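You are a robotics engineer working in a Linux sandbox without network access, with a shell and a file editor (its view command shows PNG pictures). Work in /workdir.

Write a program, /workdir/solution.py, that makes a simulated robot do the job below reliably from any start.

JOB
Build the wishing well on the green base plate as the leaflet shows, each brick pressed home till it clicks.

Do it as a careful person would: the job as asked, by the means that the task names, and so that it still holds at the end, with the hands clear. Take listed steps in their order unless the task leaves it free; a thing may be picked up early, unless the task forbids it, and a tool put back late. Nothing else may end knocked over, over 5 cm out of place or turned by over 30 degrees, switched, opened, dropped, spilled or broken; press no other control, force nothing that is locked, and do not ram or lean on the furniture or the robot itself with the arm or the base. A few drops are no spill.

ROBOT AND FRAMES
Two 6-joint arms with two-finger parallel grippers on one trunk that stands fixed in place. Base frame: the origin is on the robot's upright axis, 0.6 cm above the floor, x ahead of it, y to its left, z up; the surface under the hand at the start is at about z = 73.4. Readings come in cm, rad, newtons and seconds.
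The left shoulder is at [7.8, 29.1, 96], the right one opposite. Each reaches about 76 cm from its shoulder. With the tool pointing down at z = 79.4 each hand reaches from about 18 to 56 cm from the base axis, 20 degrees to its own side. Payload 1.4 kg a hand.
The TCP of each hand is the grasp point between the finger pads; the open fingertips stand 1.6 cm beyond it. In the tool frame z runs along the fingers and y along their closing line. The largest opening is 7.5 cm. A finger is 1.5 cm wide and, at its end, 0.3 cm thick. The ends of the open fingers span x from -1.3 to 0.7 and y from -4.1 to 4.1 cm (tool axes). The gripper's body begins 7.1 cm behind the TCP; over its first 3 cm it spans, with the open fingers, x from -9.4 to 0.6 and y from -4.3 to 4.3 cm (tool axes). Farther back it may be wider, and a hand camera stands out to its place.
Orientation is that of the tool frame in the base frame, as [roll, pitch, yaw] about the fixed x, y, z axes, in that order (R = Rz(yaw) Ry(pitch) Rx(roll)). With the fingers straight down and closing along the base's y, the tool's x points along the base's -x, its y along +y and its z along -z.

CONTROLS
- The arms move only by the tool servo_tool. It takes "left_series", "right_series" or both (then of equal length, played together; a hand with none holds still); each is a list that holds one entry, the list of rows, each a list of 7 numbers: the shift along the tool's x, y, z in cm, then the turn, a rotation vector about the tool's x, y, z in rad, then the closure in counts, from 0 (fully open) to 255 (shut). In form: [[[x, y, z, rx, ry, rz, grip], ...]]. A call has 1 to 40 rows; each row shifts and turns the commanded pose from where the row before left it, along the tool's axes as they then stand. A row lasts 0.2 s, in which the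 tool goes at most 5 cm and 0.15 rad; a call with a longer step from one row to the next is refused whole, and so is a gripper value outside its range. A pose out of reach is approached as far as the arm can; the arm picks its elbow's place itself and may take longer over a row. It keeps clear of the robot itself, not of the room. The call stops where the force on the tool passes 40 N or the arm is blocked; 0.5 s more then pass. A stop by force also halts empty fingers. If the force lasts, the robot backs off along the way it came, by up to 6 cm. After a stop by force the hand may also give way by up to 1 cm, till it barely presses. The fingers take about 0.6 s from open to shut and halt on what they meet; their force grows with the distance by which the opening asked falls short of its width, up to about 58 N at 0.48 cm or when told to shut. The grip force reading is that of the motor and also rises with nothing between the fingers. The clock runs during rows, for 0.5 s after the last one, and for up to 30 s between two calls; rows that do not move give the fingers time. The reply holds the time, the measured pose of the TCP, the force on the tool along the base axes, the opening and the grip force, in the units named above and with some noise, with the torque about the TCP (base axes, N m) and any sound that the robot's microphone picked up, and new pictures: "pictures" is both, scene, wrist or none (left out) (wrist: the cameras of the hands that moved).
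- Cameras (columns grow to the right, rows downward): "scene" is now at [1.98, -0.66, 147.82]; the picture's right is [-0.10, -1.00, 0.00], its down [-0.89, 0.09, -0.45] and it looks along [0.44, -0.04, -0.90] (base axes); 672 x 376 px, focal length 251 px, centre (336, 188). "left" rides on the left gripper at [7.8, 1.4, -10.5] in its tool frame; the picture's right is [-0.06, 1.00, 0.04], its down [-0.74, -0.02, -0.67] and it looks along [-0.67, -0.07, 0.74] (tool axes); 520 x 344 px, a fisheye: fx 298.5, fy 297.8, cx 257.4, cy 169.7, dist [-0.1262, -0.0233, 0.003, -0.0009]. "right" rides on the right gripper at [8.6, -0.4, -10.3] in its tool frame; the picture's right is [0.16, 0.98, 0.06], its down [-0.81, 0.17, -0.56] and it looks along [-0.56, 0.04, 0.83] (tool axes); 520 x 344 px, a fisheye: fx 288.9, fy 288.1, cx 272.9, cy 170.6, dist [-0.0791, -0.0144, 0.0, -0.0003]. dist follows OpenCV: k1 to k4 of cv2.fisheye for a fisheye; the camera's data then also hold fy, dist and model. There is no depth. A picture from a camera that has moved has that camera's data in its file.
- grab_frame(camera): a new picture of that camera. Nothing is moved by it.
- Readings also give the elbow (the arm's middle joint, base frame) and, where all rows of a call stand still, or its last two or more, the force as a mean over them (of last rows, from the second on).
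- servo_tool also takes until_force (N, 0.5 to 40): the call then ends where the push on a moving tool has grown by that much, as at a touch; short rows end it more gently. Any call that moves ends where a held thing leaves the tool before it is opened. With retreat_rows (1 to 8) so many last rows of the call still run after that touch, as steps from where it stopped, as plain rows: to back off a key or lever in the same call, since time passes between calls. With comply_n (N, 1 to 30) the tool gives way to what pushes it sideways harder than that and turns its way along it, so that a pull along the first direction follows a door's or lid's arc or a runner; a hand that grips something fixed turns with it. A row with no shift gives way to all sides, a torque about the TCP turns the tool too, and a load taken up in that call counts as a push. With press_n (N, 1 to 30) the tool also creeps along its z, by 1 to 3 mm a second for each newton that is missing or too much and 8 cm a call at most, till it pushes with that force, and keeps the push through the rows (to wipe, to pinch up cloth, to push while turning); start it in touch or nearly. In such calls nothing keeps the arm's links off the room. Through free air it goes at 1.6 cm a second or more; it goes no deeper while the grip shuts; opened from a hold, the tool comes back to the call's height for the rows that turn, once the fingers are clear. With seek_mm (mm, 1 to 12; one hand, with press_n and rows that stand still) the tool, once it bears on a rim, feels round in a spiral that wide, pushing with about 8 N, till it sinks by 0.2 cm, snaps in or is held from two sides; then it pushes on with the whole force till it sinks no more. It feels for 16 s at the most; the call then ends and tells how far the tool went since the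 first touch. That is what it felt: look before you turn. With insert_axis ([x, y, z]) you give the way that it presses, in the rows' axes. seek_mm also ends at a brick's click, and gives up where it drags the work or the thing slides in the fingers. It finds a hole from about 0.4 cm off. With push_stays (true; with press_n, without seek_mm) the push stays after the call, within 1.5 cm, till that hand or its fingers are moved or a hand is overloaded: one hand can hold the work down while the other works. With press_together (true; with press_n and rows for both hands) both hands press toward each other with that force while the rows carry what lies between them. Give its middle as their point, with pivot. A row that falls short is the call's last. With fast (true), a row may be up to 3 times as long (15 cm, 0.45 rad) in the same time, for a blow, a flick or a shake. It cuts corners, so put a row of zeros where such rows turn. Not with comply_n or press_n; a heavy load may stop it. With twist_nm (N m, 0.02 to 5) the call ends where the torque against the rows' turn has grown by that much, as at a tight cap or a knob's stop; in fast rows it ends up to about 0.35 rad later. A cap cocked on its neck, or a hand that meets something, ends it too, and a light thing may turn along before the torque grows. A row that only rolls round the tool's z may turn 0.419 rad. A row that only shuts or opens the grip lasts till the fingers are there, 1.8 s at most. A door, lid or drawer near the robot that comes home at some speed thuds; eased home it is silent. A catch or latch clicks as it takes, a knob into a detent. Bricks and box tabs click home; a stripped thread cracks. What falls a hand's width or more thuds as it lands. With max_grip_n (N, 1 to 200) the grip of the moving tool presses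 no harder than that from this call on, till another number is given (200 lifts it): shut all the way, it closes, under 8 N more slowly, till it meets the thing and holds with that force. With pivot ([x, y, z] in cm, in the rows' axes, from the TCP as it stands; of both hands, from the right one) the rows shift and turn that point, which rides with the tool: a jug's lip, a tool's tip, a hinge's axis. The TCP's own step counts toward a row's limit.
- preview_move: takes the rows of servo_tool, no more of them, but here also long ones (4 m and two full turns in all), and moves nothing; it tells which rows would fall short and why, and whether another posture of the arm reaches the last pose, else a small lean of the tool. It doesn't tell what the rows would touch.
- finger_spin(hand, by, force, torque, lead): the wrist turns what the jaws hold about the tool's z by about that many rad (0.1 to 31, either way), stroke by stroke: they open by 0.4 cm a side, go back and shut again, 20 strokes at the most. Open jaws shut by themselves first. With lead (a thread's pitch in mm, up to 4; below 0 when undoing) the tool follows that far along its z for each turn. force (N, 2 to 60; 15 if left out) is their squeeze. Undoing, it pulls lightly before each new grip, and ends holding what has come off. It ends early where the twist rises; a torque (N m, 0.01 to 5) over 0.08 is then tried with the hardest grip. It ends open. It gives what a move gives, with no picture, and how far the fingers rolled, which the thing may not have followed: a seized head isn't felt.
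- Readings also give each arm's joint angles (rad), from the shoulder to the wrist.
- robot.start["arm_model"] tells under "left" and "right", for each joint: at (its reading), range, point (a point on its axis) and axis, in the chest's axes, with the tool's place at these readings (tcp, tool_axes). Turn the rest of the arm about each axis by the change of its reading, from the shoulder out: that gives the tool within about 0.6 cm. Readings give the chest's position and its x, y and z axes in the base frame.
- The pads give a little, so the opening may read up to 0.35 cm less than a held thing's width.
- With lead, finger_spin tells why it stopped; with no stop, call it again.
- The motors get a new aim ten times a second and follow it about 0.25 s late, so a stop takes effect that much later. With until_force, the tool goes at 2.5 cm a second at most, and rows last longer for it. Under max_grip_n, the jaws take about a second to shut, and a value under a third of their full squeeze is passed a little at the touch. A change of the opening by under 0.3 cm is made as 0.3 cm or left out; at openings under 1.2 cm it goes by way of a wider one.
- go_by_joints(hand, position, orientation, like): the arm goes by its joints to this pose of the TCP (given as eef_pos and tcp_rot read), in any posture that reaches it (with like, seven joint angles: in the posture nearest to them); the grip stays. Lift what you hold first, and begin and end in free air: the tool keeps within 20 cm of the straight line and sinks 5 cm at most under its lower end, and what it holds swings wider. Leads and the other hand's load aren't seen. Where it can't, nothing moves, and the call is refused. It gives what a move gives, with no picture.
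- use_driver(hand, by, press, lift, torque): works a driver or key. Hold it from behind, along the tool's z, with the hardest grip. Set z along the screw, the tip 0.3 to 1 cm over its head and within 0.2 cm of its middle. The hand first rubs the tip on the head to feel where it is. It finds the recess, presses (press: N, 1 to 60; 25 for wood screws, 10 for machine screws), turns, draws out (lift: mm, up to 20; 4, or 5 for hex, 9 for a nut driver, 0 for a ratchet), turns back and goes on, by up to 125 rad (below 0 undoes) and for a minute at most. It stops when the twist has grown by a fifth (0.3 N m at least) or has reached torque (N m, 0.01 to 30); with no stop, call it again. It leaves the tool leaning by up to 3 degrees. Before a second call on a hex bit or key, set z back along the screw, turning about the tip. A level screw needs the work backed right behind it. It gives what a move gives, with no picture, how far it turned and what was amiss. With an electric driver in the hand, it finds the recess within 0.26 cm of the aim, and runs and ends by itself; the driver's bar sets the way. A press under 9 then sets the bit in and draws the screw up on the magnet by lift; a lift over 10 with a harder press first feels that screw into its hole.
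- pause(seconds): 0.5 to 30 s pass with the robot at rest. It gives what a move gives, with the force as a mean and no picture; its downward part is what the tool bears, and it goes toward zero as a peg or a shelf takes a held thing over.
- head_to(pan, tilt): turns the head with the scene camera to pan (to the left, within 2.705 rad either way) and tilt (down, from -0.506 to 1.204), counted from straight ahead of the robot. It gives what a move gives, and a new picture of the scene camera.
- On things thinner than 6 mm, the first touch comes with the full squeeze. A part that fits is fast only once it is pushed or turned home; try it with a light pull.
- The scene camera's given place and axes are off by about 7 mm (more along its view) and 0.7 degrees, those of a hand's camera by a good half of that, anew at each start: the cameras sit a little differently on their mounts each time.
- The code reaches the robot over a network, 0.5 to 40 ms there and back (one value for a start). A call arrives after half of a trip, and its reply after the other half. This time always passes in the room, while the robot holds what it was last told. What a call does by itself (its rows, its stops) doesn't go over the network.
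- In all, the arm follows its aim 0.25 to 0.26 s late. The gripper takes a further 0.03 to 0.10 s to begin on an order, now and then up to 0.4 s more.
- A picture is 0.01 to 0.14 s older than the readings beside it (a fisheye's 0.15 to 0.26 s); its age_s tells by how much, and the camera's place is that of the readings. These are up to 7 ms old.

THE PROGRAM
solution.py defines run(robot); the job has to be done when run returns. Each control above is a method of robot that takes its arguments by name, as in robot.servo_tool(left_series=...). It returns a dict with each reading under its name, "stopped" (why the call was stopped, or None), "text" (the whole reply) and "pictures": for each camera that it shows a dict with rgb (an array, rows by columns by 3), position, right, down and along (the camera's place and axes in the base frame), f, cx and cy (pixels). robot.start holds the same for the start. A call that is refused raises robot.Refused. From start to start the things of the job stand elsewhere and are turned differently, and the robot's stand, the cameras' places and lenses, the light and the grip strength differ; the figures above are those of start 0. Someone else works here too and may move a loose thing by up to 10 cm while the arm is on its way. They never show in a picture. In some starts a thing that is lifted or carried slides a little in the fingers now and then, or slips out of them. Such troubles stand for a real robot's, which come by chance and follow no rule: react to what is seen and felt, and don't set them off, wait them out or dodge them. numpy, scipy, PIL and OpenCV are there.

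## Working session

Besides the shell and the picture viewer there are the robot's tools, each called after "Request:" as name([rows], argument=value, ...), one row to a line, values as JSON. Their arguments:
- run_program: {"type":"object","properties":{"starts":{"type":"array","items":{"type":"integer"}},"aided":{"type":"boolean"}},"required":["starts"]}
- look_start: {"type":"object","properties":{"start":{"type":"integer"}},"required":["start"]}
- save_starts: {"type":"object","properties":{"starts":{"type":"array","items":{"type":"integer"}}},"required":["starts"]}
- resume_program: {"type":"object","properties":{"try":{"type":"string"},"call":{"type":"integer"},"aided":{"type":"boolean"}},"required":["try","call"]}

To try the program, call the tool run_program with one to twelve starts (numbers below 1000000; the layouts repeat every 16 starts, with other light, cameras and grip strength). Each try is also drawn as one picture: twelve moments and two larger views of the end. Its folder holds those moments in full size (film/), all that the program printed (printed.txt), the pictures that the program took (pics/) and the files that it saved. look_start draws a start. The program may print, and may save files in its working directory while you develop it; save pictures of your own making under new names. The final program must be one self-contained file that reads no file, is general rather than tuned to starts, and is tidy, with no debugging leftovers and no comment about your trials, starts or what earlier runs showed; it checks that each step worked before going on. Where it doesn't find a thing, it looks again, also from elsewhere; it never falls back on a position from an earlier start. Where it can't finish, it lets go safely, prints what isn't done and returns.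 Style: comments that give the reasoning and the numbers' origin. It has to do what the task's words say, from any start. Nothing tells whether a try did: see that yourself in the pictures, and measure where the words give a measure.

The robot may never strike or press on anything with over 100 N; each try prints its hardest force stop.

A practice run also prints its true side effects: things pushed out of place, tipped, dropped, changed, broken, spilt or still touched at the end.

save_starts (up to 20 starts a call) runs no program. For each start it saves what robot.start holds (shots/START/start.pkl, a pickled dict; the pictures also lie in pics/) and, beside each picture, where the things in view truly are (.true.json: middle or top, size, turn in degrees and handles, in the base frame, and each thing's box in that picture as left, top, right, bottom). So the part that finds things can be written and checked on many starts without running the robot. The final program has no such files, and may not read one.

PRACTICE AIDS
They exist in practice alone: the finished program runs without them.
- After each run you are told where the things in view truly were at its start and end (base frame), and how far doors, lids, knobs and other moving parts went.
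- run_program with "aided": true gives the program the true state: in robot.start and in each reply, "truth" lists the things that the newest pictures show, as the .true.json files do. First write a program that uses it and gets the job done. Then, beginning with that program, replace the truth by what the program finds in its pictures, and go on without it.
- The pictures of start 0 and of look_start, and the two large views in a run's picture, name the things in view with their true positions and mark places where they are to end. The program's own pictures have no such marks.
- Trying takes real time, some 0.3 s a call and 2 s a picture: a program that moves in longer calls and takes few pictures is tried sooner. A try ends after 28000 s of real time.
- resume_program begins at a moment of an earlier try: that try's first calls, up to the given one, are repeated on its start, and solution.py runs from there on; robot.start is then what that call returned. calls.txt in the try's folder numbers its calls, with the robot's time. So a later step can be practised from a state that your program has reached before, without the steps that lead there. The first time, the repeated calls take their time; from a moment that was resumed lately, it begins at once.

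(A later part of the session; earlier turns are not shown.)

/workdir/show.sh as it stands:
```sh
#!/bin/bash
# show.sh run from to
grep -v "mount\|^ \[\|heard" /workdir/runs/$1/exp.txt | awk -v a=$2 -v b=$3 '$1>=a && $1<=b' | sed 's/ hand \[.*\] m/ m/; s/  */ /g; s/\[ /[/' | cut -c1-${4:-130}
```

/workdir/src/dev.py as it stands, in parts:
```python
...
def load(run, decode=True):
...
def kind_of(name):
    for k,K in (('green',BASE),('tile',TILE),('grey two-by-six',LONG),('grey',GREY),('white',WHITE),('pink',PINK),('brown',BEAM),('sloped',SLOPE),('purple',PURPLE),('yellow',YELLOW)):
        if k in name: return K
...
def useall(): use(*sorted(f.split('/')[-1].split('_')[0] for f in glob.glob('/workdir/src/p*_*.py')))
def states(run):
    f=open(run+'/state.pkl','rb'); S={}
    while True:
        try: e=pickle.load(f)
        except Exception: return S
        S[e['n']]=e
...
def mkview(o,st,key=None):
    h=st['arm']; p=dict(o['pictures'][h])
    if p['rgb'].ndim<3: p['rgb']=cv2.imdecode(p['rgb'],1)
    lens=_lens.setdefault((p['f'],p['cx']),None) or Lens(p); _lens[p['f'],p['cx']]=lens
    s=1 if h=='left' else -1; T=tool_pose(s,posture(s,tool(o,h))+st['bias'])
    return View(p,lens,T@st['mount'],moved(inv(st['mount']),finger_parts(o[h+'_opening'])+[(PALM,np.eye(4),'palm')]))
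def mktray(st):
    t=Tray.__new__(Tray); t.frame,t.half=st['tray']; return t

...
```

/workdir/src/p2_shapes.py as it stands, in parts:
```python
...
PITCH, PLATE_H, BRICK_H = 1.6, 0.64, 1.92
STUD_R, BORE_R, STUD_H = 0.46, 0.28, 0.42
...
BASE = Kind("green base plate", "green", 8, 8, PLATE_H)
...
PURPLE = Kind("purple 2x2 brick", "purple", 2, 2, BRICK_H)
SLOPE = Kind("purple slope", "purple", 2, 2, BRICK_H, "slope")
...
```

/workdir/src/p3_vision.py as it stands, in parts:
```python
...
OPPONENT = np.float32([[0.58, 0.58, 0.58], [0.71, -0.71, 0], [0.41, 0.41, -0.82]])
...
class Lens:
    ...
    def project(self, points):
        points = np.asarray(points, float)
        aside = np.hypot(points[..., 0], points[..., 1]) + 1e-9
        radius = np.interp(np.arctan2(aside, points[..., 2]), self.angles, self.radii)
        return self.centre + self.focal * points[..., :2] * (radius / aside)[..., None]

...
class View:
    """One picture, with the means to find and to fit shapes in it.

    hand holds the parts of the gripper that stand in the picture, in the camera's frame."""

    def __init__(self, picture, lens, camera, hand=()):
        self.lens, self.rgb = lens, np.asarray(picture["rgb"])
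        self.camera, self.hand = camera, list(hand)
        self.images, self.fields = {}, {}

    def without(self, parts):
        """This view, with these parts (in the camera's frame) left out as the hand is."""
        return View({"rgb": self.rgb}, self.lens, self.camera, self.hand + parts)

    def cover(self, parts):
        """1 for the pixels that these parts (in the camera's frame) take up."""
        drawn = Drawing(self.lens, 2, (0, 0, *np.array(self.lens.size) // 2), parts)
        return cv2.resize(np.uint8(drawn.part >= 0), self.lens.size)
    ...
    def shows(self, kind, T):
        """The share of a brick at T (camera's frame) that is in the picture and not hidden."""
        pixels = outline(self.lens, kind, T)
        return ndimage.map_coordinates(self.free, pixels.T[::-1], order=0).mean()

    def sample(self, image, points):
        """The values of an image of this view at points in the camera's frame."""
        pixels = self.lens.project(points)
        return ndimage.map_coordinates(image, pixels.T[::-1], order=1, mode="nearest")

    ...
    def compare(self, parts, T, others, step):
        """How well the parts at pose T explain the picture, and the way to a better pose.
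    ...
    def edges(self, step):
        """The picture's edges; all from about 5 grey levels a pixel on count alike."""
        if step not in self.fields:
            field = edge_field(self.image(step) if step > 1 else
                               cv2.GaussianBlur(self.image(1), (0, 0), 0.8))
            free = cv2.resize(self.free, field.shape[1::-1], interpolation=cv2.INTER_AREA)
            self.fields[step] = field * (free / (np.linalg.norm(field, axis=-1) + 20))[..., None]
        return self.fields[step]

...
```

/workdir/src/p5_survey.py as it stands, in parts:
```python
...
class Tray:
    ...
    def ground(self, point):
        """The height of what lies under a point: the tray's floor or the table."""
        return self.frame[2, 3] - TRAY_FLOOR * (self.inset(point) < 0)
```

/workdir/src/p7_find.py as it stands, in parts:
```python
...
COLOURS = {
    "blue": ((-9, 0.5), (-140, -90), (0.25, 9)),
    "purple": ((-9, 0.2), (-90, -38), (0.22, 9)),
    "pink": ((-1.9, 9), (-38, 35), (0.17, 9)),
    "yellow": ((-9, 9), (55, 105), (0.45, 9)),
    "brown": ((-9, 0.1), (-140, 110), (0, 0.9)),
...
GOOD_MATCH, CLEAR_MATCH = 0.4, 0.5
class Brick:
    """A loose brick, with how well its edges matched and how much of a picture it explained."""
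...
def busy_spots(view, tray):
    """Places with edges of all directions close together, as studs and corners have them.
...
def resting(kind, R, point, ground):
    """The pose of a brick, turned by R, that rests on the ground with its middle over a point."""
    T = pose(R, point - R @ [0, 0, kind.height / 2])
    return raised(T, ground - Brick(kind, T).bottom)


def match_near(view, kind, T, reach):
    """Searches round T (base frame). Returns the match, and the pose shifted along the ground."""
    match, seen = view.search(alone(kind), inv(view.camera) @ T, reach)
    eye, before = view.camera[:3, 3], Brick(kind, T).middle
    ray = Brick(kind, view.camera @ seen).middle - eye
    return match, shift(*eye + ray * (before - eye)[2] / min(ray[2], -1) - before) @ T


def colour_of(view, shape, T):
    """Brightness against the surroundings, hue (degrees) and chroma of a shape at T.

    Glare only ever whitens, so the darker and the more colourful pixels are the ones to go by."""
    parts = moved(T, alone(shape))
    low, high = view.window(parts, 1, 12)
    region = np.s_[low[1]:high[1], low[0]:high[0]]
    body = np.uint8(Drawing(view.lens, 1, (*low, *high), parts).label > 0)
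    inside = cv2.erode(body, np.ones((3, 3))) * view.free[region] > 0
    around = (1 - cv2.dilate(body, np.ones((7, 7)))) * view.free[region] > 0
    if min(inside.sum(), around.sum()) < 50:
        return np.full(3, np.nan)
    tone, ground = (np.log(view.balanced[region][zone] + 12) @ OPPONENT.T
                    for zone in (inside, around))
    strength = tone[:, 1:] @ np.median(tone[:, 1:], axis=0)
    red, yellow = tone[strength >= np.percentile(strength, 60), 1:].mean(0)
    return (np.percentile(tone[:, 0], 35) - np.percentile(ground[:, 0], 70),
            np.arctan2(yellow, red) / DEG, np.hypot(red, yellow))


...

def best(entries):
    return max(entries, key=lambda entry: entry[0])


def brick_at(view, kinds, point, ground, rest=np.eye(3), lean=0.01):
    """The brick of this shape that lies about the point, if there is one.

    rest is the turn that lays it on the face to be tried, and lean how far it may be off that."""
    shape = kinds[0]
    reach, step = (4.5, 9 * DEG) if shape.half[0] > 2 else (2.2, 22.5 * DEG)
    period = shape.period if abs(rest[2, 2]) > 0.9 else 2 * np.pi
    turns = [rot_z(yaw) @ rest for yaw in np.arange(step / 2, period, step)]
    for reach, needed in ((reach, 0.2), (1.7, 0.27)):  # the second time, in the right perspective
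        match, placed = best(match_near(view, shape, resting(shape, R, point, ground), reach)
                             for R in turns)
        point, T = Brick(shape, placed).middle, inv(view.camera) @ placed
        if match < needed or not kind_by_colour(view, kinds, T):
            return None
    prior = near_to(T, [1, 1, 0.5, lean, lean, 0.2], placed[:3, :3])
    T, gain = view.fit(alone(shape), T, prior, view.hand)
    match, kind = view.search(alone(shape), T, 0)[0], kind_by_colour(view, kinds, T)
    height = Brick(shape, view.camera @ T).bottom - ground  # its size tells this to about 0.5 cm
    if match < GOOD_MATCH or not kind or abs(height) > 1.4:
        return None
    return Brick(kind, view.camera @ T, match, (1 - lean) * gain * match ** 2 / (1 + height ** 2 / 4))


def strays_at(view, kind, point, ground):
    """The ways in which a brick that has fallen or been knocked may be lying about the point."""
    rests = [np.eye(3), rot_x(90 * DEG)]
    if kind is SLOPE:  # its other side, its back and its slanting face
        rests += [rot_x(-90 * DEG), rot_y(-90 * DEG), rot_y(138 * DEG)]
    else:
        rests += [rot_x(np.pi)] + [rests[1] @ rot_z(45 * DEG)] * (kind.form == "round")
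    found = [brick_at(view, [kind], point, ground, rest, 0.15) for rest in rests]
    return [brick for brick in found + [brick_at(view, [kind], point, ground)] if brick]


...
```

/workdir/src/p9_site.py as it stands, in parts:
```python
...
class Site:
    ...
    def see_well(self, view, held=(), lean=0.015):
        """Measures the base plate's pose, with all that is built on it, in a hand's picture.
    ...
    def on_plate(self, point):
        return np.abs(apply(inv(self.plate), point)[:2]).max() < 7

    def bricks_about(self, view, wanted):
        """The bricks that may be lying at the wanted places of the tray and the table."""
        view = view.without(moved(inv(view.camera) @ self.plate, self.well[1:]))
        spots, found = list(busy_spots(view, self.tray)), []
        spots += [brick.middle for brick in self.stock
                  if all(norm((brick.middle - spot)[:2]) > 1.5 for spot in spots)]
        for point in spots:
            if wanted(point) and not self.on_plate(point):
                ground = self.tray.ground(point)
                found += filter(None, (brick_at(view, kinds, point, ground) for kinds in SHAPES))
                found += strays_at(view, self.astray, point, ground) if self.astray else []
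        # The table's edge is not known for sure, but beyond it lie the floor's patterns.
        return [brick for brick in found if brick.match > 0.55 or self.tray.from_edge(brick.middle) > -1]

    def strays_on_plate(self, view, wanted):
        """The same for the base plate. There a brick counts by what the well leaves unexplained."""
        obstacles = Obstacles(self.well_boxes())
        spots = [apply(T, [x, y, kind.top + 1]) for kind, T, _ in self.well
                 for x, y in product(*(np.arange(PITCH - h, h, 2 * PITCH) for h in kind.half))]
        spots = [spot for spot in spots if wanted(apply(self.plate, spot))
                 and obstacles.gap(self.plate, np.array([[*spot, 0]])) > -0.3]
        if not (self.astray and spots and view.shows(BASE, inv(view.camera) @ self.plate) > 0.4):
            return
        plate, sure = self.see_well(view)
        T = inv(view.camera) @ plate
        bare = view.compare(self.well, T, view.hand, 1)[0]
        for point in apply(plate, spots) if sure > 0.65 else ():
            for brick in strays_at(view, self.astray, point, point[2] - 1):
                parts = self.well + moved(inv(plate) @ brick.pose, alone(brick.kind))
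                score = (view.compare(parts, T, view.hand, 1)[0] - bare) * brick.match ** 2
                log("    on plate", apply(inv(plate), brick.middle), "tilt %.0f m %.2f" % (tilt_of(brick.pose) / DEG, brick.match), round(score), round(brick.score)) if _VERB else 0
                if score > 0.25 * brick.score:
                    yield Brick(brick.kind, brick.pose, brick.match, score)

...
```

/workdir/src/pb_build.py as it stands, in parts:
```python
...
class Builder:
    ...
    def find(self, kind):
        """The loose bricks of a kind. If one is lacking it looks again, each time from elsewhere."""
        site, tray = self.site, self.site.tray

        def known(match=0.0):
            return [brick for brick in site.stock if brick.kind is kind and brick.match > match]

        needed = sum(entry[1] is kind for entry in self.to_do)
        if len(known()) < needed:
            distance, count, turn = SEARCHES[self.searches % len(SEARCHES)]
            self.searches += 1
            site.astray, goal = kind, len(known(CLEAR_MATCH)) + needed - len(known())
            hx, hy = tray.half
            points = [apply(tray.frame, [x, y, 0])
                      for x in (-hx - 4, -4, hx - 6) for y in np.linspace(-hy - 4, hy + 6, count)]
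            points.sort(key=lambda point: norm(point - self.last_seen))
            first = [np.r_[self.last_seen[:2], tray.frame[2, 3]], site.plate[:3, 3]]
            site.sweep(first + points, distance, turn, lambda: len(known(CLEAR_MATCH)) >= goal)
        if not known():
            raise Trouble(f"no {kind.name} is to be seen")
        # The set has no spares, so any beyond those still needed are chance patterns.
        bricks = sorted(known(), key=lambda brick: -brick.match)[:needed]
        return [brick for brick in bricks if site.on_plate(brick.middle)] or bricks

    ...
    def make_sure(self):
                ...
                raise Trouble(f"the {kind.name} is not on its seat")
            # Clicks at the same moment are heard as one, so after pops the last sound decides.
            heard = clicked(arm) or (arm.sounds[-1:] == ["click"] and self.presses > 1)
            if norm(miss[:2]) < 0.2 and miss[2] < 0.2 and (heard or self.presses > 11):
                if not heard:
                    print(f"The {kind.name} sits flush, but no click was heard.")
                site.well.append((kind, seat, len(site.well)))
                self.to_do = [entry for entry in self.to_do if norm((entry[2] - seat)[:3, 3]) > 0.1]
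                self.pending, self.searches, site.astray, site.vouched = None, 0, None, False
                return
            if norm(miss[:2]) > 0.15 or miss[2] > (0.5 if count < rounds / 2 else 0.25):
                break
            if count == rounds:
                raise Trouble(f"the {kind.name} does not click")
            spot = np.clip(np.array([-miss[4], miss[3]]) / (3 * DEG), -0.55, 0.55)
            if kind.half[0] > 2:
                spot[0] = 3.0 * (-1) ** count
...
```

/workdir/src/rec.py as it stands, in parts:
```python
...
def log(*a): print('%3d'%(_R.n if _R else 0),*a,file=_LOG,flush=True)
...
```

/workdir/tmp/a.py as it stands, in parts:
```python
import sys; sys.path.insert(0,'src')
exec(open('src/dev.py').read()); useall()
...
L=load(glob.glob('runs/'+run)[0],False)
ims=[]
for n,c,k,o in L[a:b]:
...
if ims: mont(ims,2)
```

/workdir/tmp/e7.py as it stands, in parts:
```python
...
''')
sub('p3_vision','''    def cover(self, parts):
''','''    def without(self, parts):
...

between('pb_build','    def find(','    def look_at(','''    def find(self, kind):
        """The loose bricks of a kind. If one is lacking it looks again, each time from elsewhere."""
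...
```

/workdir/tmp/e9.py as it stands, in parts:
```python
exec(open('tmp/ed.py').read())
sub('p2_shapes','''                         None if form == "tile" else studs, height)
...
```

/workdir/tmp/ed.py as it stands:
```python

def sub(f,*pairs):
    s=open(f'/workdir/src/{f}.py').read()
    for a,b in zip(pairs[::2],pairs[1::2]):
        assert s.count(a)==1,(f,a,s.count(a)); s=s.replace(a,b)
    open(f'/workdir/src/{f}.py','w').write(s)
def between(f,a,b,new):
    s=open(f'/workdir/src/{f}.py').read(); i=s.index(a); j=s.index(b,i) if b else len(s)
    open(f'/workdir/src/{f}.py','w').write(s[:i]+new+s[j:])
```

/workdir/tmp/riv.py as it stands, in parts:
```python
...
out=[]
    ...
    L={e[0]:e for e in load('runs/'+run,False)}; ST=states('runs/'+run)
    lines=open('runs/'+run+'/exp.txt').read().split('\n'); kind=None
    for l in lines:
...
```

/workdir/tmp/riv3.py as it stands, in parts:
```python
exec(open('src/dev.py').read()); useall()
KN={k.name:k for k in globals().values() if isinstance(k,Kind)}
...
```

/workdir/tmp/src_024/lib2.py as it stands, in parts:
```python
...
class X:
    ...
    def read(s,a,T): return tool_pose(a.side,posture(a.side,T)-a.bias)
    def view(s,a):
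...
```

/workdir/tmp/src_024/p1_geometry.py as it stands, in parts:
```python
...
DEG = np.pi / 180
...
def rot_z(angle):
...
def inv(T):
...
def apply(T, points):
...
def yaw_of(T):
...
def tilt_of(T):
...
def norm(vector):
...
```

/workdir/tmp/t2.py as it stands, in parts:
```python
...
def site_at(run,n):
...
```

View /workdir/tmp/m.png

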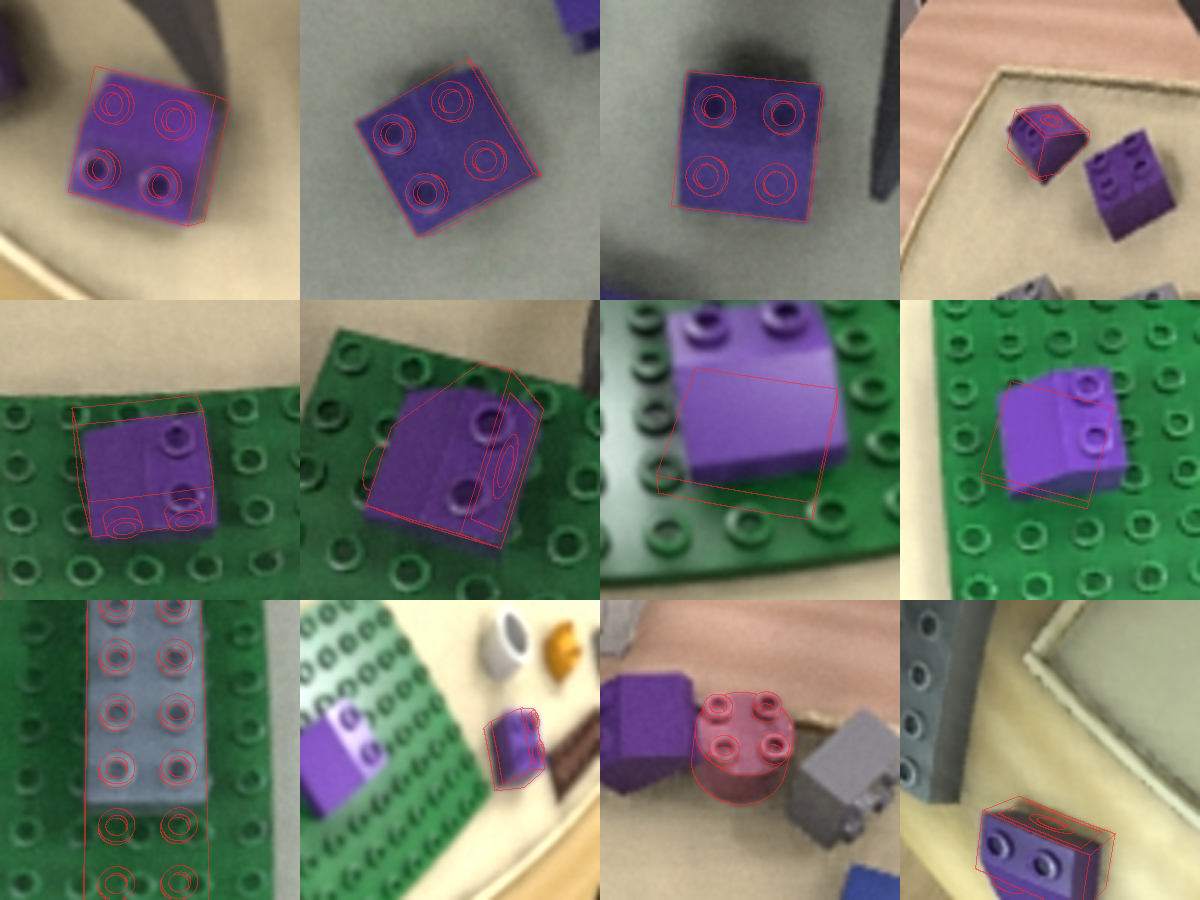

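```bash
cd /workdir && export OMP_NUM_THREADS=1 OPENBLAS_NUM_THREADS=1; cat > tmp/stud.py <<'E'
exec(open('src/dev.py').read()); useall()
KN={k.name:k for k in globals().values() if isinstance(k,Kind)}
def studs(view,kind,T):
    (x0,nx),(y0,ny)=kind.studs; out=[]
    f=view.edges(1); a=np.arange(12)*np.pi/6; ring=np.c_[np.cos(a),np.sin(a),0*a]
    for i,j in product(range(nx),range(ny)):
        c=np.array([x0+i*PITCH,y0+j*PITCH,kind.top]); P=apply(T,c+BORE_R*ring); Q=apply(T,c+BORE_R*np.roll(ring,1,0))
        t=view.lens.project(Q)-view.lens.project(P); z=-(t[:,0]+1j*t[:,1])**2; z/=abs(z); M=(P+Q)/2
        if view.sample(view.free,M).min()>.9: out.append(np.mean(view.sample(f[...,0],M)*z.real+view.sample(f[...,1],M)*z.imag))
    return np.array(out)
R=[]; rng=np.random.default_rng(0)
for run in sys.argv[2:]:
    L={e[0]:e for e in load('runs/'+run,False)}; ST=states('runs/'+run)
    ns=[int(l.split()[0]) for l in open('runs/'+run+'/exp.txt') if ' hover' in l or (' sweep' in l and int(l.split()[0])<40)]
    for n in ns:
        st=ST[n]; v=None; tr=[t for t in L[n][3]['truth'] if 'purple' in t['name']]
        for k,T in st['stock']:
            if 'purple' not in k or tilt_of(T)>.2: continue
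            t=[t for t in tr if norm(t['centre'][:2]-T[:2,3])<2.5]
            if not t: continue
            v=v or mkview(L[n][3],st); C=inv(v.camera); d=norm((C@T)[:3,3])
            if d>38 or (C@T)[2,3]<5 or v.shows(KN[k],C@T)<.8: continue
            g=mktray(st).ground(T[:3,3]); p=T[:3,3]+[*rng.normal(0,.5,2),1]; e=[run,n,kind_of(t[0]['name']).name,d]
            for K in (PURPLE,SLOPE):
                b=brick_at(v,[K],p,g); e.append(b and (b.match,b.score,studs(v,K,C@b.pose),b.pose))
            R.append(e)
pickle.dump(R,open(sys.argv[1],'wb'))
E
python tmp/stud.py tmp/st0.pkl 024_start{2,3,7,13} 021_start8 & python tmp/stud.py tmp/st1.pkl 024_start{4,10,15} 021_start{0,12,14,5}; wait
cat > tmp/stud2.py <<'E'
import pickle,numpy as np
np.set_printoptions(precision=2,suppress=True,linewidth=200)
R=sum((pickle.load(open(f'tmp/st{i}.pkl','rb')) for i in (0,1)),[])
for near in (1,0):
  for true in ('2x2','slope'):
    X=[e for e in R if true in e[2] and (e[3]<24)==near]
    win=[('none' if not(e[4] or e[5]) else '2x2' if (e[4] or (0,0))[1]>(e[5] or (0,0))[1] else 'slope') for e in X]
    print('near' if near else 'far',true,len(X),{w:win.count(w) for w in set(win)})
    for i,nm in((4,'as 2x2'),(5,'as slope')):
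        s=[e[i][2] for e in X if e[i] and len(e[i][2])>1]
        q=[0,2,10,50,90,98,100]
        print('   ',nm,len(s),'min',np.percentile([x.min() for x in s],q),'low half/high half',np.percentile([np.sort(x)[:len(x)//2].mean()/max(np.sort(x)[len(x)//2:].mean(),.05) for x in s],q))
E
python tmp/stud2.py
```

```text
near 2x2 26 {'2x2': 26}
    as 2x2 26 min [0.39 0.47 0.62 0.81 0.88 0.89 0.9 ] low half/high half [0.68 0.75 0.83 0.93 0.97 0.98 0.98]
    as slope 25 min [0.43 0.5  0.7  0.85 0.9  0.91 0.91] low half/high half [0.55 0.6  0.83 0.95 0.99 0.99 0.99]
near slope 123 {'2x2': 1, 'slope': 122}
    as 2x2 121 min [-0.31 -0.26 -0.15 -0.    0.09  0.13  0.16] low half/high half [-4.58 -2.08 -0.18  0.02  0.16  0.25  0.51]
    as slope 120 min [-0.14  0.27  0.61  0.84  0.91  0.92  0.93] low half/high half [-2.89  0.73  0.81  0.96  0.99  1.    1.  ]
far 2x2 36 {'2x2': 34, 'slope': 2}
    as 2x2 36 min [-0.28 -0.21 -0.09  0.24  0.67  0.81  0.81] low half/high half [-4.01 -3.67 -0.11  0.72  0.9   0.95  0.95]
    as slope 36 min [-0.27 -0.19 -0.06  0.34  0.74  0.82  0.85] low half/high half [-5.41 -3.77 -1.17  0.77  0.95  0.97  0.97]
far slope 175 {'none': 1, '2x2': 1, 'slope': 173}
    as 2x2 151 min [-0.31 -0.25 -0.18 -0.    0.15  0.31  0.33] low half/high half [-2.91 -1.05 -0.39  0.04  0.65  0.8   0.86]
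    as slope 162 min [-0.29 -0.2  -0.01  0.33  0.71  0.8   0.87] low half/high half [-3.78 -3.03 -0.02  0.8   0.97  0.99  1.  ]
```

```bash
cd /workdir && export OMP_NUM_THREADS=1 OPENBLAS_NUM_THREADS=1; cat > tmp/e10.py <<'E'
exec(open('tmp/ed.py').read())
sub('p3_vision','''    hand holds the parts of the gripper that stand in the picture, in the camera's frame."""

    def __init__(self, picture, lens, camera, hand=()):
        self.lens, self.rgb = lens, np.asarray(picture["rgb"])
        self.camera, self.hand = camera, list(hand)
''','''    hand holds the parts of the gripper that stand in the picture, in the camera's frame.
    A search heeds only the edges that lie where focus is 1."""

    def __init__(self, picture, lens, camera, hand=(), focus=1):
        self.lens, self.rgb = lens, np.asarray(picture["rgb"])
        self.camera, self.hand, self.focus = camera, list(hand), focus
''','''    def without(self, parts):
        """This view, with these parts (in the camera's frame) left out as the hand is."""
        return View({"rgb": self.rgb}, self.lens, self.camera, self.hand + parts)
''','''    def narrowed(self, parts=(), focus=1):
        """This view, with these parts (in the camera's frame) left out as the hand is."""
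        return View({"rgb": self.rgb}, self.lens, self.camera, self.hand + list(parts), focus)
''','''            free = cv2.resize(self.free, field.shape[1::-1], interpolation=cv2.INTER_AREA)
''','''            free = cv2.resize(self.free * self.focus, field.shape[1::-1], interpolation=cv2.INTER_AREA)
''')
sub('p7_find','''def best(entries):
''','''def focused(view, kind):
    """The view, narrowed to the pixels that have about the colour of this kind."""
    _, red, yellow = cv2.split(np.log(cv2.GaussianBlur(view.balanced, (0, 0), 1) + 12) @ OPPONENT.T)
    _, hue, chroma = COLOURS[kind.colour]
    mask = cv2.inRange(np.dstack([np.arctan2(yellow, red) / DEG, np.hypot(red, yellow)]),
                       (hue[0], chroma[0] / 2), (hue[1], chroma[1]))
    return view.narrowed(focus=np.float32(cv2.dilate(cv2.erode(mask, None), np.ones((9, 9))) > 0))


def lacks_studs(view, T):
    """Whether two studs of a 2x2 brick at T fail to show their bores, as on a slope from above."""
    ring, shown = np.array([BORE_R * rot_z(turn * np.pi / 6)[0] for turn in range(13)]), []
    for x, y in product((-PITCH / 2, PITCH / 2), repeat=2):
        points = apply(T, ring + (x, y, PURPLE.top))
        along = np.diff(view.lens.project(points) @ [1, 1j])
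        edges = view.sample(view.edges(1) @ [1, 1j], (points[1:] + points[:-1]) / 2)
        shown.append(-np.mean(edges * along.conj() / along).real)
    return norm(T[:3, 3]) < 24 and sorted(shown)[1] < 0.35 * max(shown)  # too fine from afar


def best(entries):
''','''    if match < GOOD_MATCH or not kind or abs(height) > 1.4:
        return None
''','''    if match < GOOD_MATCH or not kind or abs(height) > 1.4:
        return None
    if kind is PURPLE and rest[2, 2] > 0.9 and lacks_studs(view, T):
        return None
''','''may be lying about the point."""
''','''may be lying about the point.

    The view has to be focused on its colour."""
    about = point + np.array(list(product((-2, 0, 2), (-2, 0, 2), [0])))
    if not view.sample(view.focus, apply(inv(view.camera), about)).any():
        return []
''')
sub('p9_site','''        spots, found = list(busy_spots(view, self.tray)), []
''','''        spots, found = list(busy_spots(view, self.tray)), []
        narrow = self.astray and focused(view, self.astray)
''','strays_at(view, self.astray, point, ground) if self.astray else []','strays_at(narrow, self.astray, point, ground) if narrow else []',
'''        bare = view.compare(self.well, T, view.hand, 1)[0]
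''','''        bare, narrow = view.compare(self.well, T, view.hand, 1)[0], focused(view, self.astray)
''','strays_at(view, self.astray, point, point[2] - 1)','strays_at(narrow, self.astray, point, point[2] - 1)')
E
python tmp/e10.py; (time python tmp/riv.py tmp/riv0.pkl 025_start16 025_start28) 2>&1 | tail -4 & (python tmp/riv.py tmp/riv1.pkl 025_start22 025_start18) 2>&1 | tail -3; wait; python tmp/riv2.py tmp/riv0.pkl tmp/riv1.pkl
```

```text
real	0m0.744s
user	0m0.557s
sys	0m0.075s
    view = view.without(moved(inv(view.camera) @ self.plate, self.well[1:]))
           ^^^^^^^^^^^^
AttributeError: 'View' object has no attribute 'without'

16 grey 2x2: 56h[44,-45 t0 m53!PH] 
16 yellow r: 102s[39,-11 t0 m82] 104h[40,-11 t0 m78] 
16 blue til: 145s[38,-11 t0 m89] 147h[38,-11 t0 m89] 
16 purple s: 189s[] 191s[] 193s[55,-27 t13 m46] 196h[43,33 t0 m74] 
16 white ro: 241s[45,-36 t179 m82] 243h[23,14 t0 m53] 
16 purple s: 291s[43,-8 t1 m76; 51,20 t139 m66; 55,-27 t0 m46] 293s[43,-8 t1 m69; 51,20 t139 m68] 295s[43,-8 t1 m69] 297s[51,19 t0 m79; 43,-8 t66 m63; 55,-27 t0 m50] 299h[43,-9 t96 m51] 316h[43,-8 t0 m67] 
16 purple 2: 358s[45,20 t178 m83] 360h[46,20 t175 m84] 382s[45,21 t90 m85] 384h[45,21 t90 m76] 405s[40,3 t0 m73; 48,18 t75 m54!purple s] 409h[40,3 t0 m79] 
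28 yellow r: 55s[37,27 t178 m91] 57h[38,26 t173 m89] 78s[37,24 t90 m79] 80h[37,24 t90 m78] 103s[38,25 t0 m82] 105h[39,25 t0 m73] 
28 purple 2: 147s[34,26 t179 m91] 149h[34,26 t178 m92] 172s[38,24 t90 m80] 174h[38,24 t90 m75; 37,17 t92 m40!purple s] 197s[39,25 t0 m78] 199h[39,25 t0 m80] 
28 purple s: 239s[41,25 t140 m86; 38,16 t0 m73] 242h[33,-37 t0 m77; 40,-29 t0 m75] 
28 pink rou: 283s[37,-7 t0 m83; 50,-3 t0 m62] 287h[37,-7 t0 m73] 
28 purple s: 330s[38,16 t0 m75; 41,26 t140 m88; 33,16 t0 m71] 333h[40,-30 t0 m75] 
28 grey 2x2: 380h[43,11 t0 m65!PH] 
22 yellow r: 53s[49,12 t178 m91] 55h[49,12 t170 m92] 65h[49,12 t171 m92] 90s[44,7 t91 m86] 92h[44,7 t90 m87] 118s[43,7 t0 m78] 122h[43,7 t0 m70] 
22 grey 2x2: 166s[44,-41 t179 m84] 168h[60,-22 t0 m71; 59,-30 t0 m63!PH] 
22 purple 2: 217s[51,16 t178 m82] 219h[51,16 t177 m90; 56,12 t0 m62!purple s] 242h[] 246h[] 264h[] 267s[44,6 t89 m63] 269h[44,6 t90 m81] 297s[45,7 t90 m84] 299h[44,7 t93 m82] 323s[41,3 t0 m75; 55,6 t169 m48!purple s; 57,12 t87 m42!purple s] 327h[41,3 t0 m84] 
22 white ro: 369s[48,-19 t179 m83] 372h[28,21 t0 m44] 
22 purple s: 416s[58,6 t0 m59; 60,-18 t0 m75; 41,-15 t86 m42!PH; 58,-16 t70 m46] 418s[60,-18 t0 m72] 420s[60,-18 t0 m72] 422s[58,6 t0 m75; 60,-18 t0 m74] 424s[] 427s[44,-3 t4 m65; 42,-16 t5 m57!purple 2] 429h[] 
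18 purple 2: 57s[47,-34 t179 m80; 45,-3 t174 m43!PH] 59h[47,-34 t178 m83] 82h[] 87s[] 89s[] 92s[] 96s[] 98s[] 100s[] 103s[] 105s[31,19 t90 m56!purple s] 108s[45,-36 t93 m65] 110h[44,-31 t0 m69!purple s; 45,-36 t90 m77] 135h[44,-31 t0 m67!purple s; 42,-36 t0 m72] 
18 yellow r: 175s[48,-16 t0 m79] 177h[48,-16 t0 m80] 
18 grey 2x6: 216s[] 218s[44,-17 t0 m48!PH; 37,-30 t88 m51!brown 2x] 220s[43,-17 t0 m46!PH] 222s[] 224s[] 
18 grey 2x2: 244s[49,-46 t177 m84; 53,-36 t0 m65] 246h[53,-36 t0 m70] 
18 blue til: 310s[48,-13 t52 m85] 312h[49,-13 t51 m88] 334s[42,-2 t0 m91] 336h[42,-2 t0 m92] 
18 white ro: 384s[36,9 t153 m85; 46,15 t0 m57; 45,-17 t0 m40!grey 2x6] 386h[46,15 t0 m54] 408h[39,3 t0 m48] 
```

```bash
cd /workdir && export OMP_NUM_THREADS=1 OPENBLAS_NUM_THREADS=1; sed -i 's/view.without(/view.narrowed(/' src/p9_site.py; python tmp/riv2.py tmp/riv0.pkl tmp/riv1.pkl > tmp/o1; (python tmp/riv.py tmp/riv0.pkl 025_start16 025_start28) 2>&1 | tail -4 & (python tmp/riv.py tmp/riv1.pkl 025_start22 025_start18) 2>&1 | tail -3; wait; python tmp/riv2.py tmp/riv0.pkl tmp/riv1.pkl > tmp/o2; grep "purple\|2x6" tmp/o2
```

```text
Still running in the background as job /tmp/bash_jobs.1000/74258d3322a3 (pid 8056).
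```

```bash
J=/tmp/bash_jobs.1000/74258d3322a3; for i in $(seq 100); do [ -f $J/rc ] && break; sleep 5; done; cat $J/rc $J/stdout $J/stderr
```

```text
0
16 purple s: 189s[] 191s[] 193s[55,-27 t12 m45] 196h[43,33 t0 m74] 
16 purple s: 291s[43,-8 t1 m74; 55,-27 t0 m46] 293s[43,-8 t1 m69] 295s[43,-8 t1 m69] 297s[51,19 t0 m79; 55,-27 t0 m50] 299h[43,-9 t96 m42] 316h[43,-8 t0 m66] 
16 purple 2: 358s[45,20 t178 m83] 360h[46,20 t175 m84] 382s[45,21 t90 m82] 384h[45,21 t90 m73] 405s[40,3 t0 m73] 409h[40,3 t0 m79] 
28 purple 2: 147s[34,26 t179 m91] 149h[34,26 t178 m91] 172s[38,24 t90 m78] 174h[38,24 t90 m73] 197s[39,25 t0 m78] 199h[39,25 t0 m80] 
28 purple s: 239s[41,25 t140 m86; 38,16 t0 m73] 242h[33,-37 t0 m77; 40,-29 t0 m75] 
28 purple s: 330s[38,16 t0 m75; 41,26 t140 m88; 33,16 t0 m71] 333h[40,-30 t0 m75] 
22 purple 2: 217s[51,16 t178 m82] 219h[51,16 t178 m89] 242h[] 246h[] 264h[] 267s[44,7 t90 m63] 269h[44,6 t90 m80] 297s[45,7 t90 m76] 299h[44,7 t93 m80] 323s[41,3 t0 m75; 55,6 t169 m40!purple s] 327h[41,3 t0 m84] 
22 purple s: 416s[58,6 t0 m59; 60,-18 t0 m75] 418s[60,-18 t0 m72] 420s[60,-18 t0 m72] 422s[58,6 t0 m75; 60,-18 t0 m74] 424s[] 427s[44,-4 t1 m64; 42,-16 t89 m52!purple 2; 31,37 t85 m49] 429h[] 
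18 purple 2: 57s[47,-34 t179 m79] 59h[47,-34 t178 m82] 82h[] 87s[] 89s[] 92s[] 96s[] 98s[] 100s[] 103s[] 105s[] 108s[] 110h[45,-36 t90 m76] 135h[42,-36 t0 m72] 
18 grey 2x6: 216s[] 218s[46,-17 t85 m42; 37,-30 t88 m51!brown 2x] 220s[43,-17 t0 m47!PH] 222s[] 224s[] 
18 white ro: 384s[36,9 t153 m85; 46,15 t0 m57; 45,-17 t0 m40!grey 2x6] 386h[46,15 t0 m54] 408h[39,3 t0 m48] 
```

```bash
cd /workdir && export OMP_NUM_THREADS=1 OPENBLAS_NUM_THREADS=1; cat > tmp/t4.py <<'E'
__name__='x'; exec(open('tmp/t2.py').read()); _VERB=0
for spec in sys.argv[1:]:
    run,n,kind,x,y=spec.split(':'); n=int(n); run='025_start'+run; L={e[0]:e for e in load('runs/'+run,False)}
    B,S,st=site_at(run,n); v=mkview(L[n][3],st); K=globals()[kind]; C=inv(v.camera)
    plate,sure=S.see_well(v); print(spec,'shows %.2f sure %.2f'%(v.shows(BASE,C@S.plate),sure),(plate-S.plate)[:3,3])
    f=focused(v,K); p=np.array([float(x),float(y),plate[2,3]+2]); g=plate[2,3]+1.06 if S.on_plate(p) else S.tray.ground(p)
    step=9*DEG if K.half[0]>2 else 22.5*DEG
    for reach in (2.2,1.7):
        r=sorted([match_near(f,K,resting(K,rot_z(a),p,g),reach) for a in np.arange(step/2,K.period,step)],key=lambda e:-e[0])
        p=Brick(K,r[0][1]).middle; print('  ',[(round(m,2),round(yaw_of(T)/DEG)) for m,T in r[:3]],p,np.array(colour_of(v,K,C@r[0][1])),v.shows(K,C@r[0][1]))
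    b=brick_at(f,[K],p,g); print('  ',b and (b.match,b.score,b.bottom-g))
E
python tmp/t4.py 16:297:SLOPE:43:-8 16:299:SLOPE:43:-8 22:416:SLOPE:44:-3 22:429:SLOPE:44:-3 18:216:LONG:47:-16 18:218:LONG:47:-16 18:220:LONG:47:-16
```

```text
16:297:SLOPE:43:-8 shows 0.66 sure 1.03 [ 0.12 -0.06 -0.  ]
   [(0.61, 101), (0.51, 11), (0.48, -169)] [43.16 -8.29 75.62] [  0.25 -57.69   0.56] 1.0
   [(0.63, 101), (0.5, 11), (0.46, -169)] [43.16 -8.29 75.62] [  0.25 -57.69   0.56] 1.0
   None
16:299:SLOPE:43:-8 shows 0.69 sure 0.91 [-0.16 -0.03  0.17]
   [(0.6, 101), (0.39, -169), (0.35, 11)] [42.83 -8.27 75.79] [  0.2  -59.72   0.58] 1.0
   [(0.59, 101), (0.38, -169), (0.37, 11)] [42.83 -8.27 75.79] [  0.2  -59.72   0.58] 1.0
   None
22:416:SLOPE:44:-3 shows 1.00 sure 1.03 [-0.11  0.13  0.01]
   [(0.45, 124), (0.45, 101), (0.42, -146)] [43.86 -3.21 76.37] [  0.75 -58.05   0.64] 1.0
   [(0.46, 101), (0.43, 124), (0.43, -146)] [44.19 -3.31 76.37] [  0.82 -58.07   0.65] 1.0
   None
22:429:SLOPE:44:-3 shows 1.00 sure 0.91 [-0.04 -0.09  0.08]
   [(0.47, 101), (0.43, 124), (0.36, -79)] [44.11 -3.49 76.44] [  0.55 -65.73   0.53] 1.0
   [(0.51, 101), (0.46, 124), (0.41, -79)] [44.11 -3.49 76.44] [  0.55 -65.73   0.53] 1.0
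   None
18:216:LONG:47:-16 shows 1.00 sure 0.80 [-0.12 -0.09  0.  ]
   [(0.65, 4), (0.25, 13), (0.24, 94)] [ 46.87 -17.24  75.75] [   0.77 -106.12    0.1 ] 1.0
   [(0.72, 4), (0.22, 13), (0.18, 176)] [ 46.87 -17.24  75.75] [   0.77 -106.12    0.1 ] 1.0
   None
18:218:LONG:47:-16 shows 0.94 sure 0.84 [-0.13  0.13 -0.01]
   [(0.62, 4), (0.27, 13), (0.22, 94)] [ 46.82 -17.07  75.74] [   0.76 -104.94    0.12] 1.0
   [(0.7, 4), (0.25, 13), (0.18, 176)] [ 46.82 -16.98  75.74] [   0.76 -104.97    0.12] 1.0
   None
18:220:LONG:47:-16 shows 0.94 sure 0.82 [-0.14  0.15 -0.02]
   [(0.6, 4), (0.25, 13), (0.2, 94)] [ 46.8  -17.01  75.72] [   0.53 -105.41    0.13] 1.0
   [(0.67, 4), (0.23, 13), (0.2, 94)] [ 46.8  -17.01  75.72] [   0.53 -105.41    0.13] 1.0
   None
```

```bash
cd /workdir && export OMP_NUM_THREADS=1 OPENBLAS_NUM_THREADS=1; cat > tmp/e11.py <<'E'
exec(open('tmp/ed.py').read())
sub('p7_find','''    strength = tone[:, 1:] @''','''    ground[ground[:, 1] < -0.3, 0] += 1.5  # the green plate is so much darker than the tray
    strength = tone[:, 1:] @''')
sub('pb_build','''        needed = sum(entry[1] is kind for entry in self.to_do)
''','''        needed = sum(entry[1] is kind for entry in self.to_do)
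        if site.astray is not kind:
            site.astray = None
''','self.pending, self.searches, site.astray, site.vouched = None, 0, None, False','self.pending, self.searches, site.vouched = None, 0, False')
E
python tmp/e11.py; python tmp/t4.py 16:297:SLOPE:43:-8 16:299:SLOPE:43:-8 22:416:SLOPE:44:-3 22:429:SLOPE:44:-3 18:216:LONG:47:-16 | grep -v "^   \["; sh show.sh 025_start22 53 86 120; python tmp/a.py 025_start22 57 63 yellow | cut -c1-150; sh show.sh 025_start22 219 238 120;  sh show.sh 025_start18 310 334 120
```

```text
16:297:SLOPE:43:-8 shows 0.66 sure 1.03 [ 0.12 -0.06 -0.  ]
   (0.7020840048789978, np.float64(27.99925025822157), np.float64(0.1258262705189992))
16:299:SLOPE:43:-8 shows 0.69 sure 0.91 [-0.16 -0.03  0.17]
   (0.616868257522583, np.float64(25.630964350116834), np.float64(0.04170821302555794))
22:416:SLOPE:44:-3 shows 1.00 sure 1.03 [-0.11  0.13  0.01]
   (0.7389002442359924, np.float64(38.0752460246576), np.float64(0.02127667823818058))
22:429:SLOPE:44:-3 shows 1.00 sure 0.91 [-0.04 -0.09  0.08]
   (0.7151857614517212, np.float64(38.85464884361243), np.float64(-0.027813946276538104))
18:216:LONG:47:-16 shows 1.00 sure 0.80 [-0.12 -0.09  0.  ]
   (0.7346752285957336, np.float64(42.29154812176721), np.float64(0.14280752406703812))
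 53 sweep [50. 18. 74.] 15 [(array([49., 12., 76.]), 0.91, 177)]
 53 STEP 0 yellow round brick t=197 cost 74.5 [48.99 12.32 75.76]
 55 hover [('purple slope', 0.79, 0, array([7.4, -0.4, -0.6])), ('yellow round brick', 0.94, 169, array([ 0.1, -0. , 0.2
 55 grasp left 135 0 cost 71.3 [43.49 7.01 76.21]
 58 refine [-1.7 0.3 3.7| 0.1 0.2 0.5] 0.91
 62 down 1.86 F 3.0 True
 62 TROUBLE the fingers came down on something
 63 STEP 0 yellow round brick t=248 cost 76.2 [48.97 12.21 75.53]
 65 hover [('yellow round brick', 0.92, 171, array([0. , -0.2, 0.1])), ('purple 2x2 brick', 0.61, 1, array([ 6.9, -0.3, 
 65 grasp left 135 0 cost 67.5 [43.49 7.01 76.21]
 68 refine [0.3 -0.7 -1.2|-0.3 0.1 -1.3] 0.93
 72 down 1.16 F 0.9 False
 73 refine [0.4 -0.7 -1.8|-0.5 -0.1 -0.1] 0.92
 77 shut [-0.3 -0.0 0.6|-0.0 -0.1 0.0] 3.09
 79 load [-0.1 0.0 0.9|-0.6 0.1 -1.4] m0.86
 85 set down [-0.6 -0.1 4.0|-0.8 -1.0 -0.0]
57 l 24 122 [49.29, 12.51, 79.9] [175.4 -32.7 -72.1] 3.9 [3.6, -0.2, -1.1] 242.5 
58 l 1 122 [49.24, 12.55, 79.84] [175.2 -32.7 -72. ] 3.9 [0.3, -0.6, 0.2] 243.2 
59 l 2 122 [48.85, 12.5, 78.57] [174.5 -32.7 -72.1] 3.9 [2.0, 0.1, 0.5] 244.3 
60 l 1 122 [48.83, 12.55, 77.89] [174.2 -32.5 -71.9] 3.9 [-3.9, -0.7, 0.9] 245.0 
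61 l 1 122 [48.87, 12.49, 77.21] [174.5 -32.7 -72.1] 3.9 [1.0, 0.0, -0.3] 245.8 
62 l 1 122 [49.21, 12.51, 77.21] [174.8 -32.8 -72.1] 3.9 [0.4, 0.5, 3.0] 246.5 
219 hover [('pink round brick', 0.85, 0, array([3.4, 5.1, -0. ])), ('purple 2x2 brick', 0.89, 177, array([-0. , 0. , 0.2
219 grasp left 150 0 cost 85.5 [43.54 6.98 76.69]
221 refine [0.2 -0.1 0.9| 0.0 0.1 0.4] 0.92
225 down 0.94 F 0.4 False
226 refine [0.7 -0.4 -1.2|-0.1 0.4 -0.9] 0.78
228 shut [-0.5 -0.0 0.8| 0.0 -0.3 -0.0] 3.09
230 load [-0.5 -0.1 -0.6|-0.3 1.0 -0.4] m0.91
237 set down [1.6 1.0 7.3|-0.1 -1.7 -0.1]
310 sweep [49. -13. 74.] 17 [(array([ 48., -13., 76.]), 0.86, 128)]
310 STEP 0 blue tile t=903 cost 75.4 [48.49 -12.54 75.85]
312 hover [('blue tile', 0.89, 129, array([0. , 0. , -0.1]))]
312 grasp right 125 0 cost 75.1 [40.62 -3.43 75.32]
314 refine [1.6 -2.5 2.6|-0.2 2.8 -2.6] 0.87
319 down 1.09 F 2.2 False
320 refine [-0.1 1.3 1.7|-0.1 -0.8 0.5] 0.77
323 shut [0.1 0.0 1.4|-0.0 -0.1 -0.0] 3.07
325 load [1.3 -1.0 2.9|-0.4 -0.7 0.5] m0.59
329 set down [0.6 -1.3 4.0|-0.4 -0.0 -0.1]
334 sweep [41. -3. 74.] 17 [(array([42., -2., 74.]), 0.92, 0)]
334 STEP 0 blue tile t=946 cost 5.8 [41.75 -2.45 73.92]
```

```bash
cd /workdir && sh show.sh 024_start2 536 548 150; sh show.sh 024_start3 570 580 150; sh show.sh 024_start3 843 853 220; sh show.sh 024_start7 490 500 150;  sh show.sh 024_start7 570 600 200; sh show.sh 024_start10 310 375 100
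```

```text
538 check [0.0 0.4 0.0|-0.0 0.6 0.0] rawz -0.6 m0.67 ['click']
540 HOOK far 1.02 [0.4 1.7 -1.4| 0.3 0.3 0.1]
540 STEP 8 purple 2x2 brick t=822 cost 0.1 [43.1 6.88 74.28]
542 hover [('purple slope', 0.78, array([3.4, -7.3, 0.6])), ('purple 2x2 brick', 0.47, array([7.4, 0.7, 0.6]))]
542 TROUBLE the purple 2x2 brick is not where it was
543 STEP 8 purple 2x2 brick t=830 cost 1.3 [50.5 7.55 74.91]
545 hover [('purple 2x2 brick', 0.76, array([0.1, -0.2, 0.1]))]
545 grasp right 25 0 cost 1.1 seat
547 refine [-1.0 -0.0 0.8| 0.1 0.2 -0.0] 0.67
571 check [0.2 -0.3 0.0| 0.5 0.3 -0.1] rawz -0.5 m0.45 ['click']
573 HOOK far 1.03 [0.5 -0.4 -1.2| 0.1 0.2 -0.4]
573 STEP 8 purple 2x2 brick t=766 cost 0.3 [37.37 0.91 74.85]
575 hover [('purple slope', 0.76, array([-6. , -6.2, 0.7]))]
575 TROUBLE the purple 2x2 brick is not where it was
576 STEP 8 purple 2x2 brick t=774 cost 0.3 [46.33 -4.77 75.48]
578 hover [('purple 2x2 brick', 0.83, array([0.1, -0.2, 0.1]))]
578 grasp right 10 0 cost 0.3 seat
580 refine [-0.3 0.5 -0.2|-0.1 0.0 -0.2] 0.81
844 hover [('yellow round brick', 0.66, array([0.5, -0. , 0.3]))]
844 grasp right 25 0 cost 4.4 seat
846 refine [0.1 -1.9 0.5| 0.1 0.1 -0.2] 0.59
849 ! right hand out of reach, approached as far as the arm can: row 1 (row 1: the arm would meet the robot's body; short by 0.8 cm and 0.0 rad)
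849 TROUBLE the right arm stopped (out of reach)
851 STEP 10 yellow round brick t=1133 cost 7.2 [22.16 1.71 75.14]
491 check [0.3 -0.3 0.0|-0.3 -0.3 0.4] rawz -0.6 m0.69 ['click']
491 STEP 6 pink round brick t=714 cost 5.5 [60.5 15.34 75.64]
494 hover [('pink round brick', 0.6, array([-0.2, -0.4, -0. ]))]
494 grasp left 25 0 cost 5.5 [44.55 2.98 74.87]
496 refine [-17.9 -4.4 3.9|-0.7 -0.1 1.1] 0.08
496 TROUBLE the pink round brick has moved
499 sweep [7. 22.] 8
499 STEP 6 pink round brick t=741 cost 6.2 [61.73 9.43 75.53]
571 hover [('purple slope', 0.75, array([5.9, 1.7, 0.5])), ('brown 2x6 plate', 0.62, array([-0. , -0.1, -0.1]))]
571 grasp right 20 24 cost 17.5 [41.49 -38.96 74.87]
573 refine [-0.3 0.6 0.9| 0.4 1.3 -0.0] 0.64
576 ground 0.82 F 6.4 True
576 TROUBLE the fingers came down on something
577 STEP 7 brown 2x6 plate t=852 cost 16.0 [36.55 -32.49 75.06]
579 hover [('purple slope', 0.75, array([5.9, 2. , 0.5])), ('brown 2x6 plate', 0.58, array([-0.1, 0.1, -0.1]))]
579 TROUBLE the brown 2x6 plate needs another plan
580 STEP 7 brown 2x6 plate t=863 cost inf None
582 hover [('brown 2x6 plate', 0.7, array([0.1, -0. , 0. ])), ('purple slope', 0.72, array([6.2, 1.8, 0.5]))]
588 raked [1.73 -1. 0. ] [-0.07 0.03 -0.01] [ 1.24 -0.84 0.06]
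589 STEP 7 brown 2x6 plate t=876 cost 0.4 [37.79 -33.21 75.01]
591 hover [('purple slope', 0.8, array([4.7, 2.4, 0.5])), ('brown 2x6 plate', 0.7, array([-0., 0., -0.]))]
591 grasp right 5 0 cost 0.4 seat
593 refine [0.3 -0.2 -0.2| 0.1 0.2 -0.0] 0.67
597 ground 0.17 F 5.7 True
598 refine [1.1 0.1 -1.2| 0.2 -0.4 0.1] 0.60
600 shut [1.3 -0.0 0.3| 0.0 0.2 -0.0] 3.06
311 slide 1 1.7 [-3.2 5.8 -2.7]
317 miss [-3.8 -0.6 4.1| 0.1 -0.0 0.1] m0.25
317 rests [-3.8 -0.5 4.2]
319 slide 0 0.8 [5.5 -0.6 -1.3]
321 miss [0.3 -0.1 2.9| 0.1 -0.4 0.2] m0.20
321 rests [0.3 -0. 3. ]
323 press 16 ['click'] [-1.2 0.6 -4. ]
328 check [-0.1 0.1 0.0| 0.4 0.6 -0.2] rawz 1.1 m0.47 ['click']
328 STEP 4 grey 2x2 brick t=509 cost 2.6 [53.48 12.31 74.61]
330 hover [('grey 2x2 brick', 0.63, array([0.1, 0. , -0.1]))]
330 grasp left 15 0 cost 2.6 seat
332 refine [-1.0 0.3 0.2|-0.2 -0.3 0.1] 0.57
335 down 1.11 F 0.6 False
336 refine [-1.3 0.2 0.6| 0.6 -0.0 -0.2] 0.54
340 shut [0.2 0.0 -1.7|-0.0 0.3 -0.0] 3.07
342 load [-0.0 0.8 0.2|-0.3 -0.0 0.1] m0.44
344 miss [3.2 1.9 45.2| 0.2 -0.6 0.3] m0.44
346 miss [0.1 -0.6 24.3|-0.4 0.3 0.1] m0.47
351 miss [4.2 -1.6 19.5|-0.3 -0.2 0.1] m0.36
351 rests [4.2 -1.9 19.2]
355 slide 0 1.7 [-2. 4.3 0.3]
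358 miss [3.5 -0.8 19.4| 0.0 -0.5 -0.2] m0.37
358 rests [3.5 -1. 19.2]
361 slide 0 1.2 [-0.7 2.7 -0.3]
364 well sure 0.85 jump 0.1
364 miss [3.5 -0.7 19.4| 0.0 -0.3 -0.5] m0.36
364 rests [3.5 -0.9 19.2]
367 slide 1 1.2 [0.2 3.1 0.2]
370 miss [3.6 -0.7 19.4| 0.1 -0.1 -0.3] m0.36
370 rests [3.6 -0.9 19.2]
374 slide 2 1.7 [-4.6 -0.2 0. ]
```

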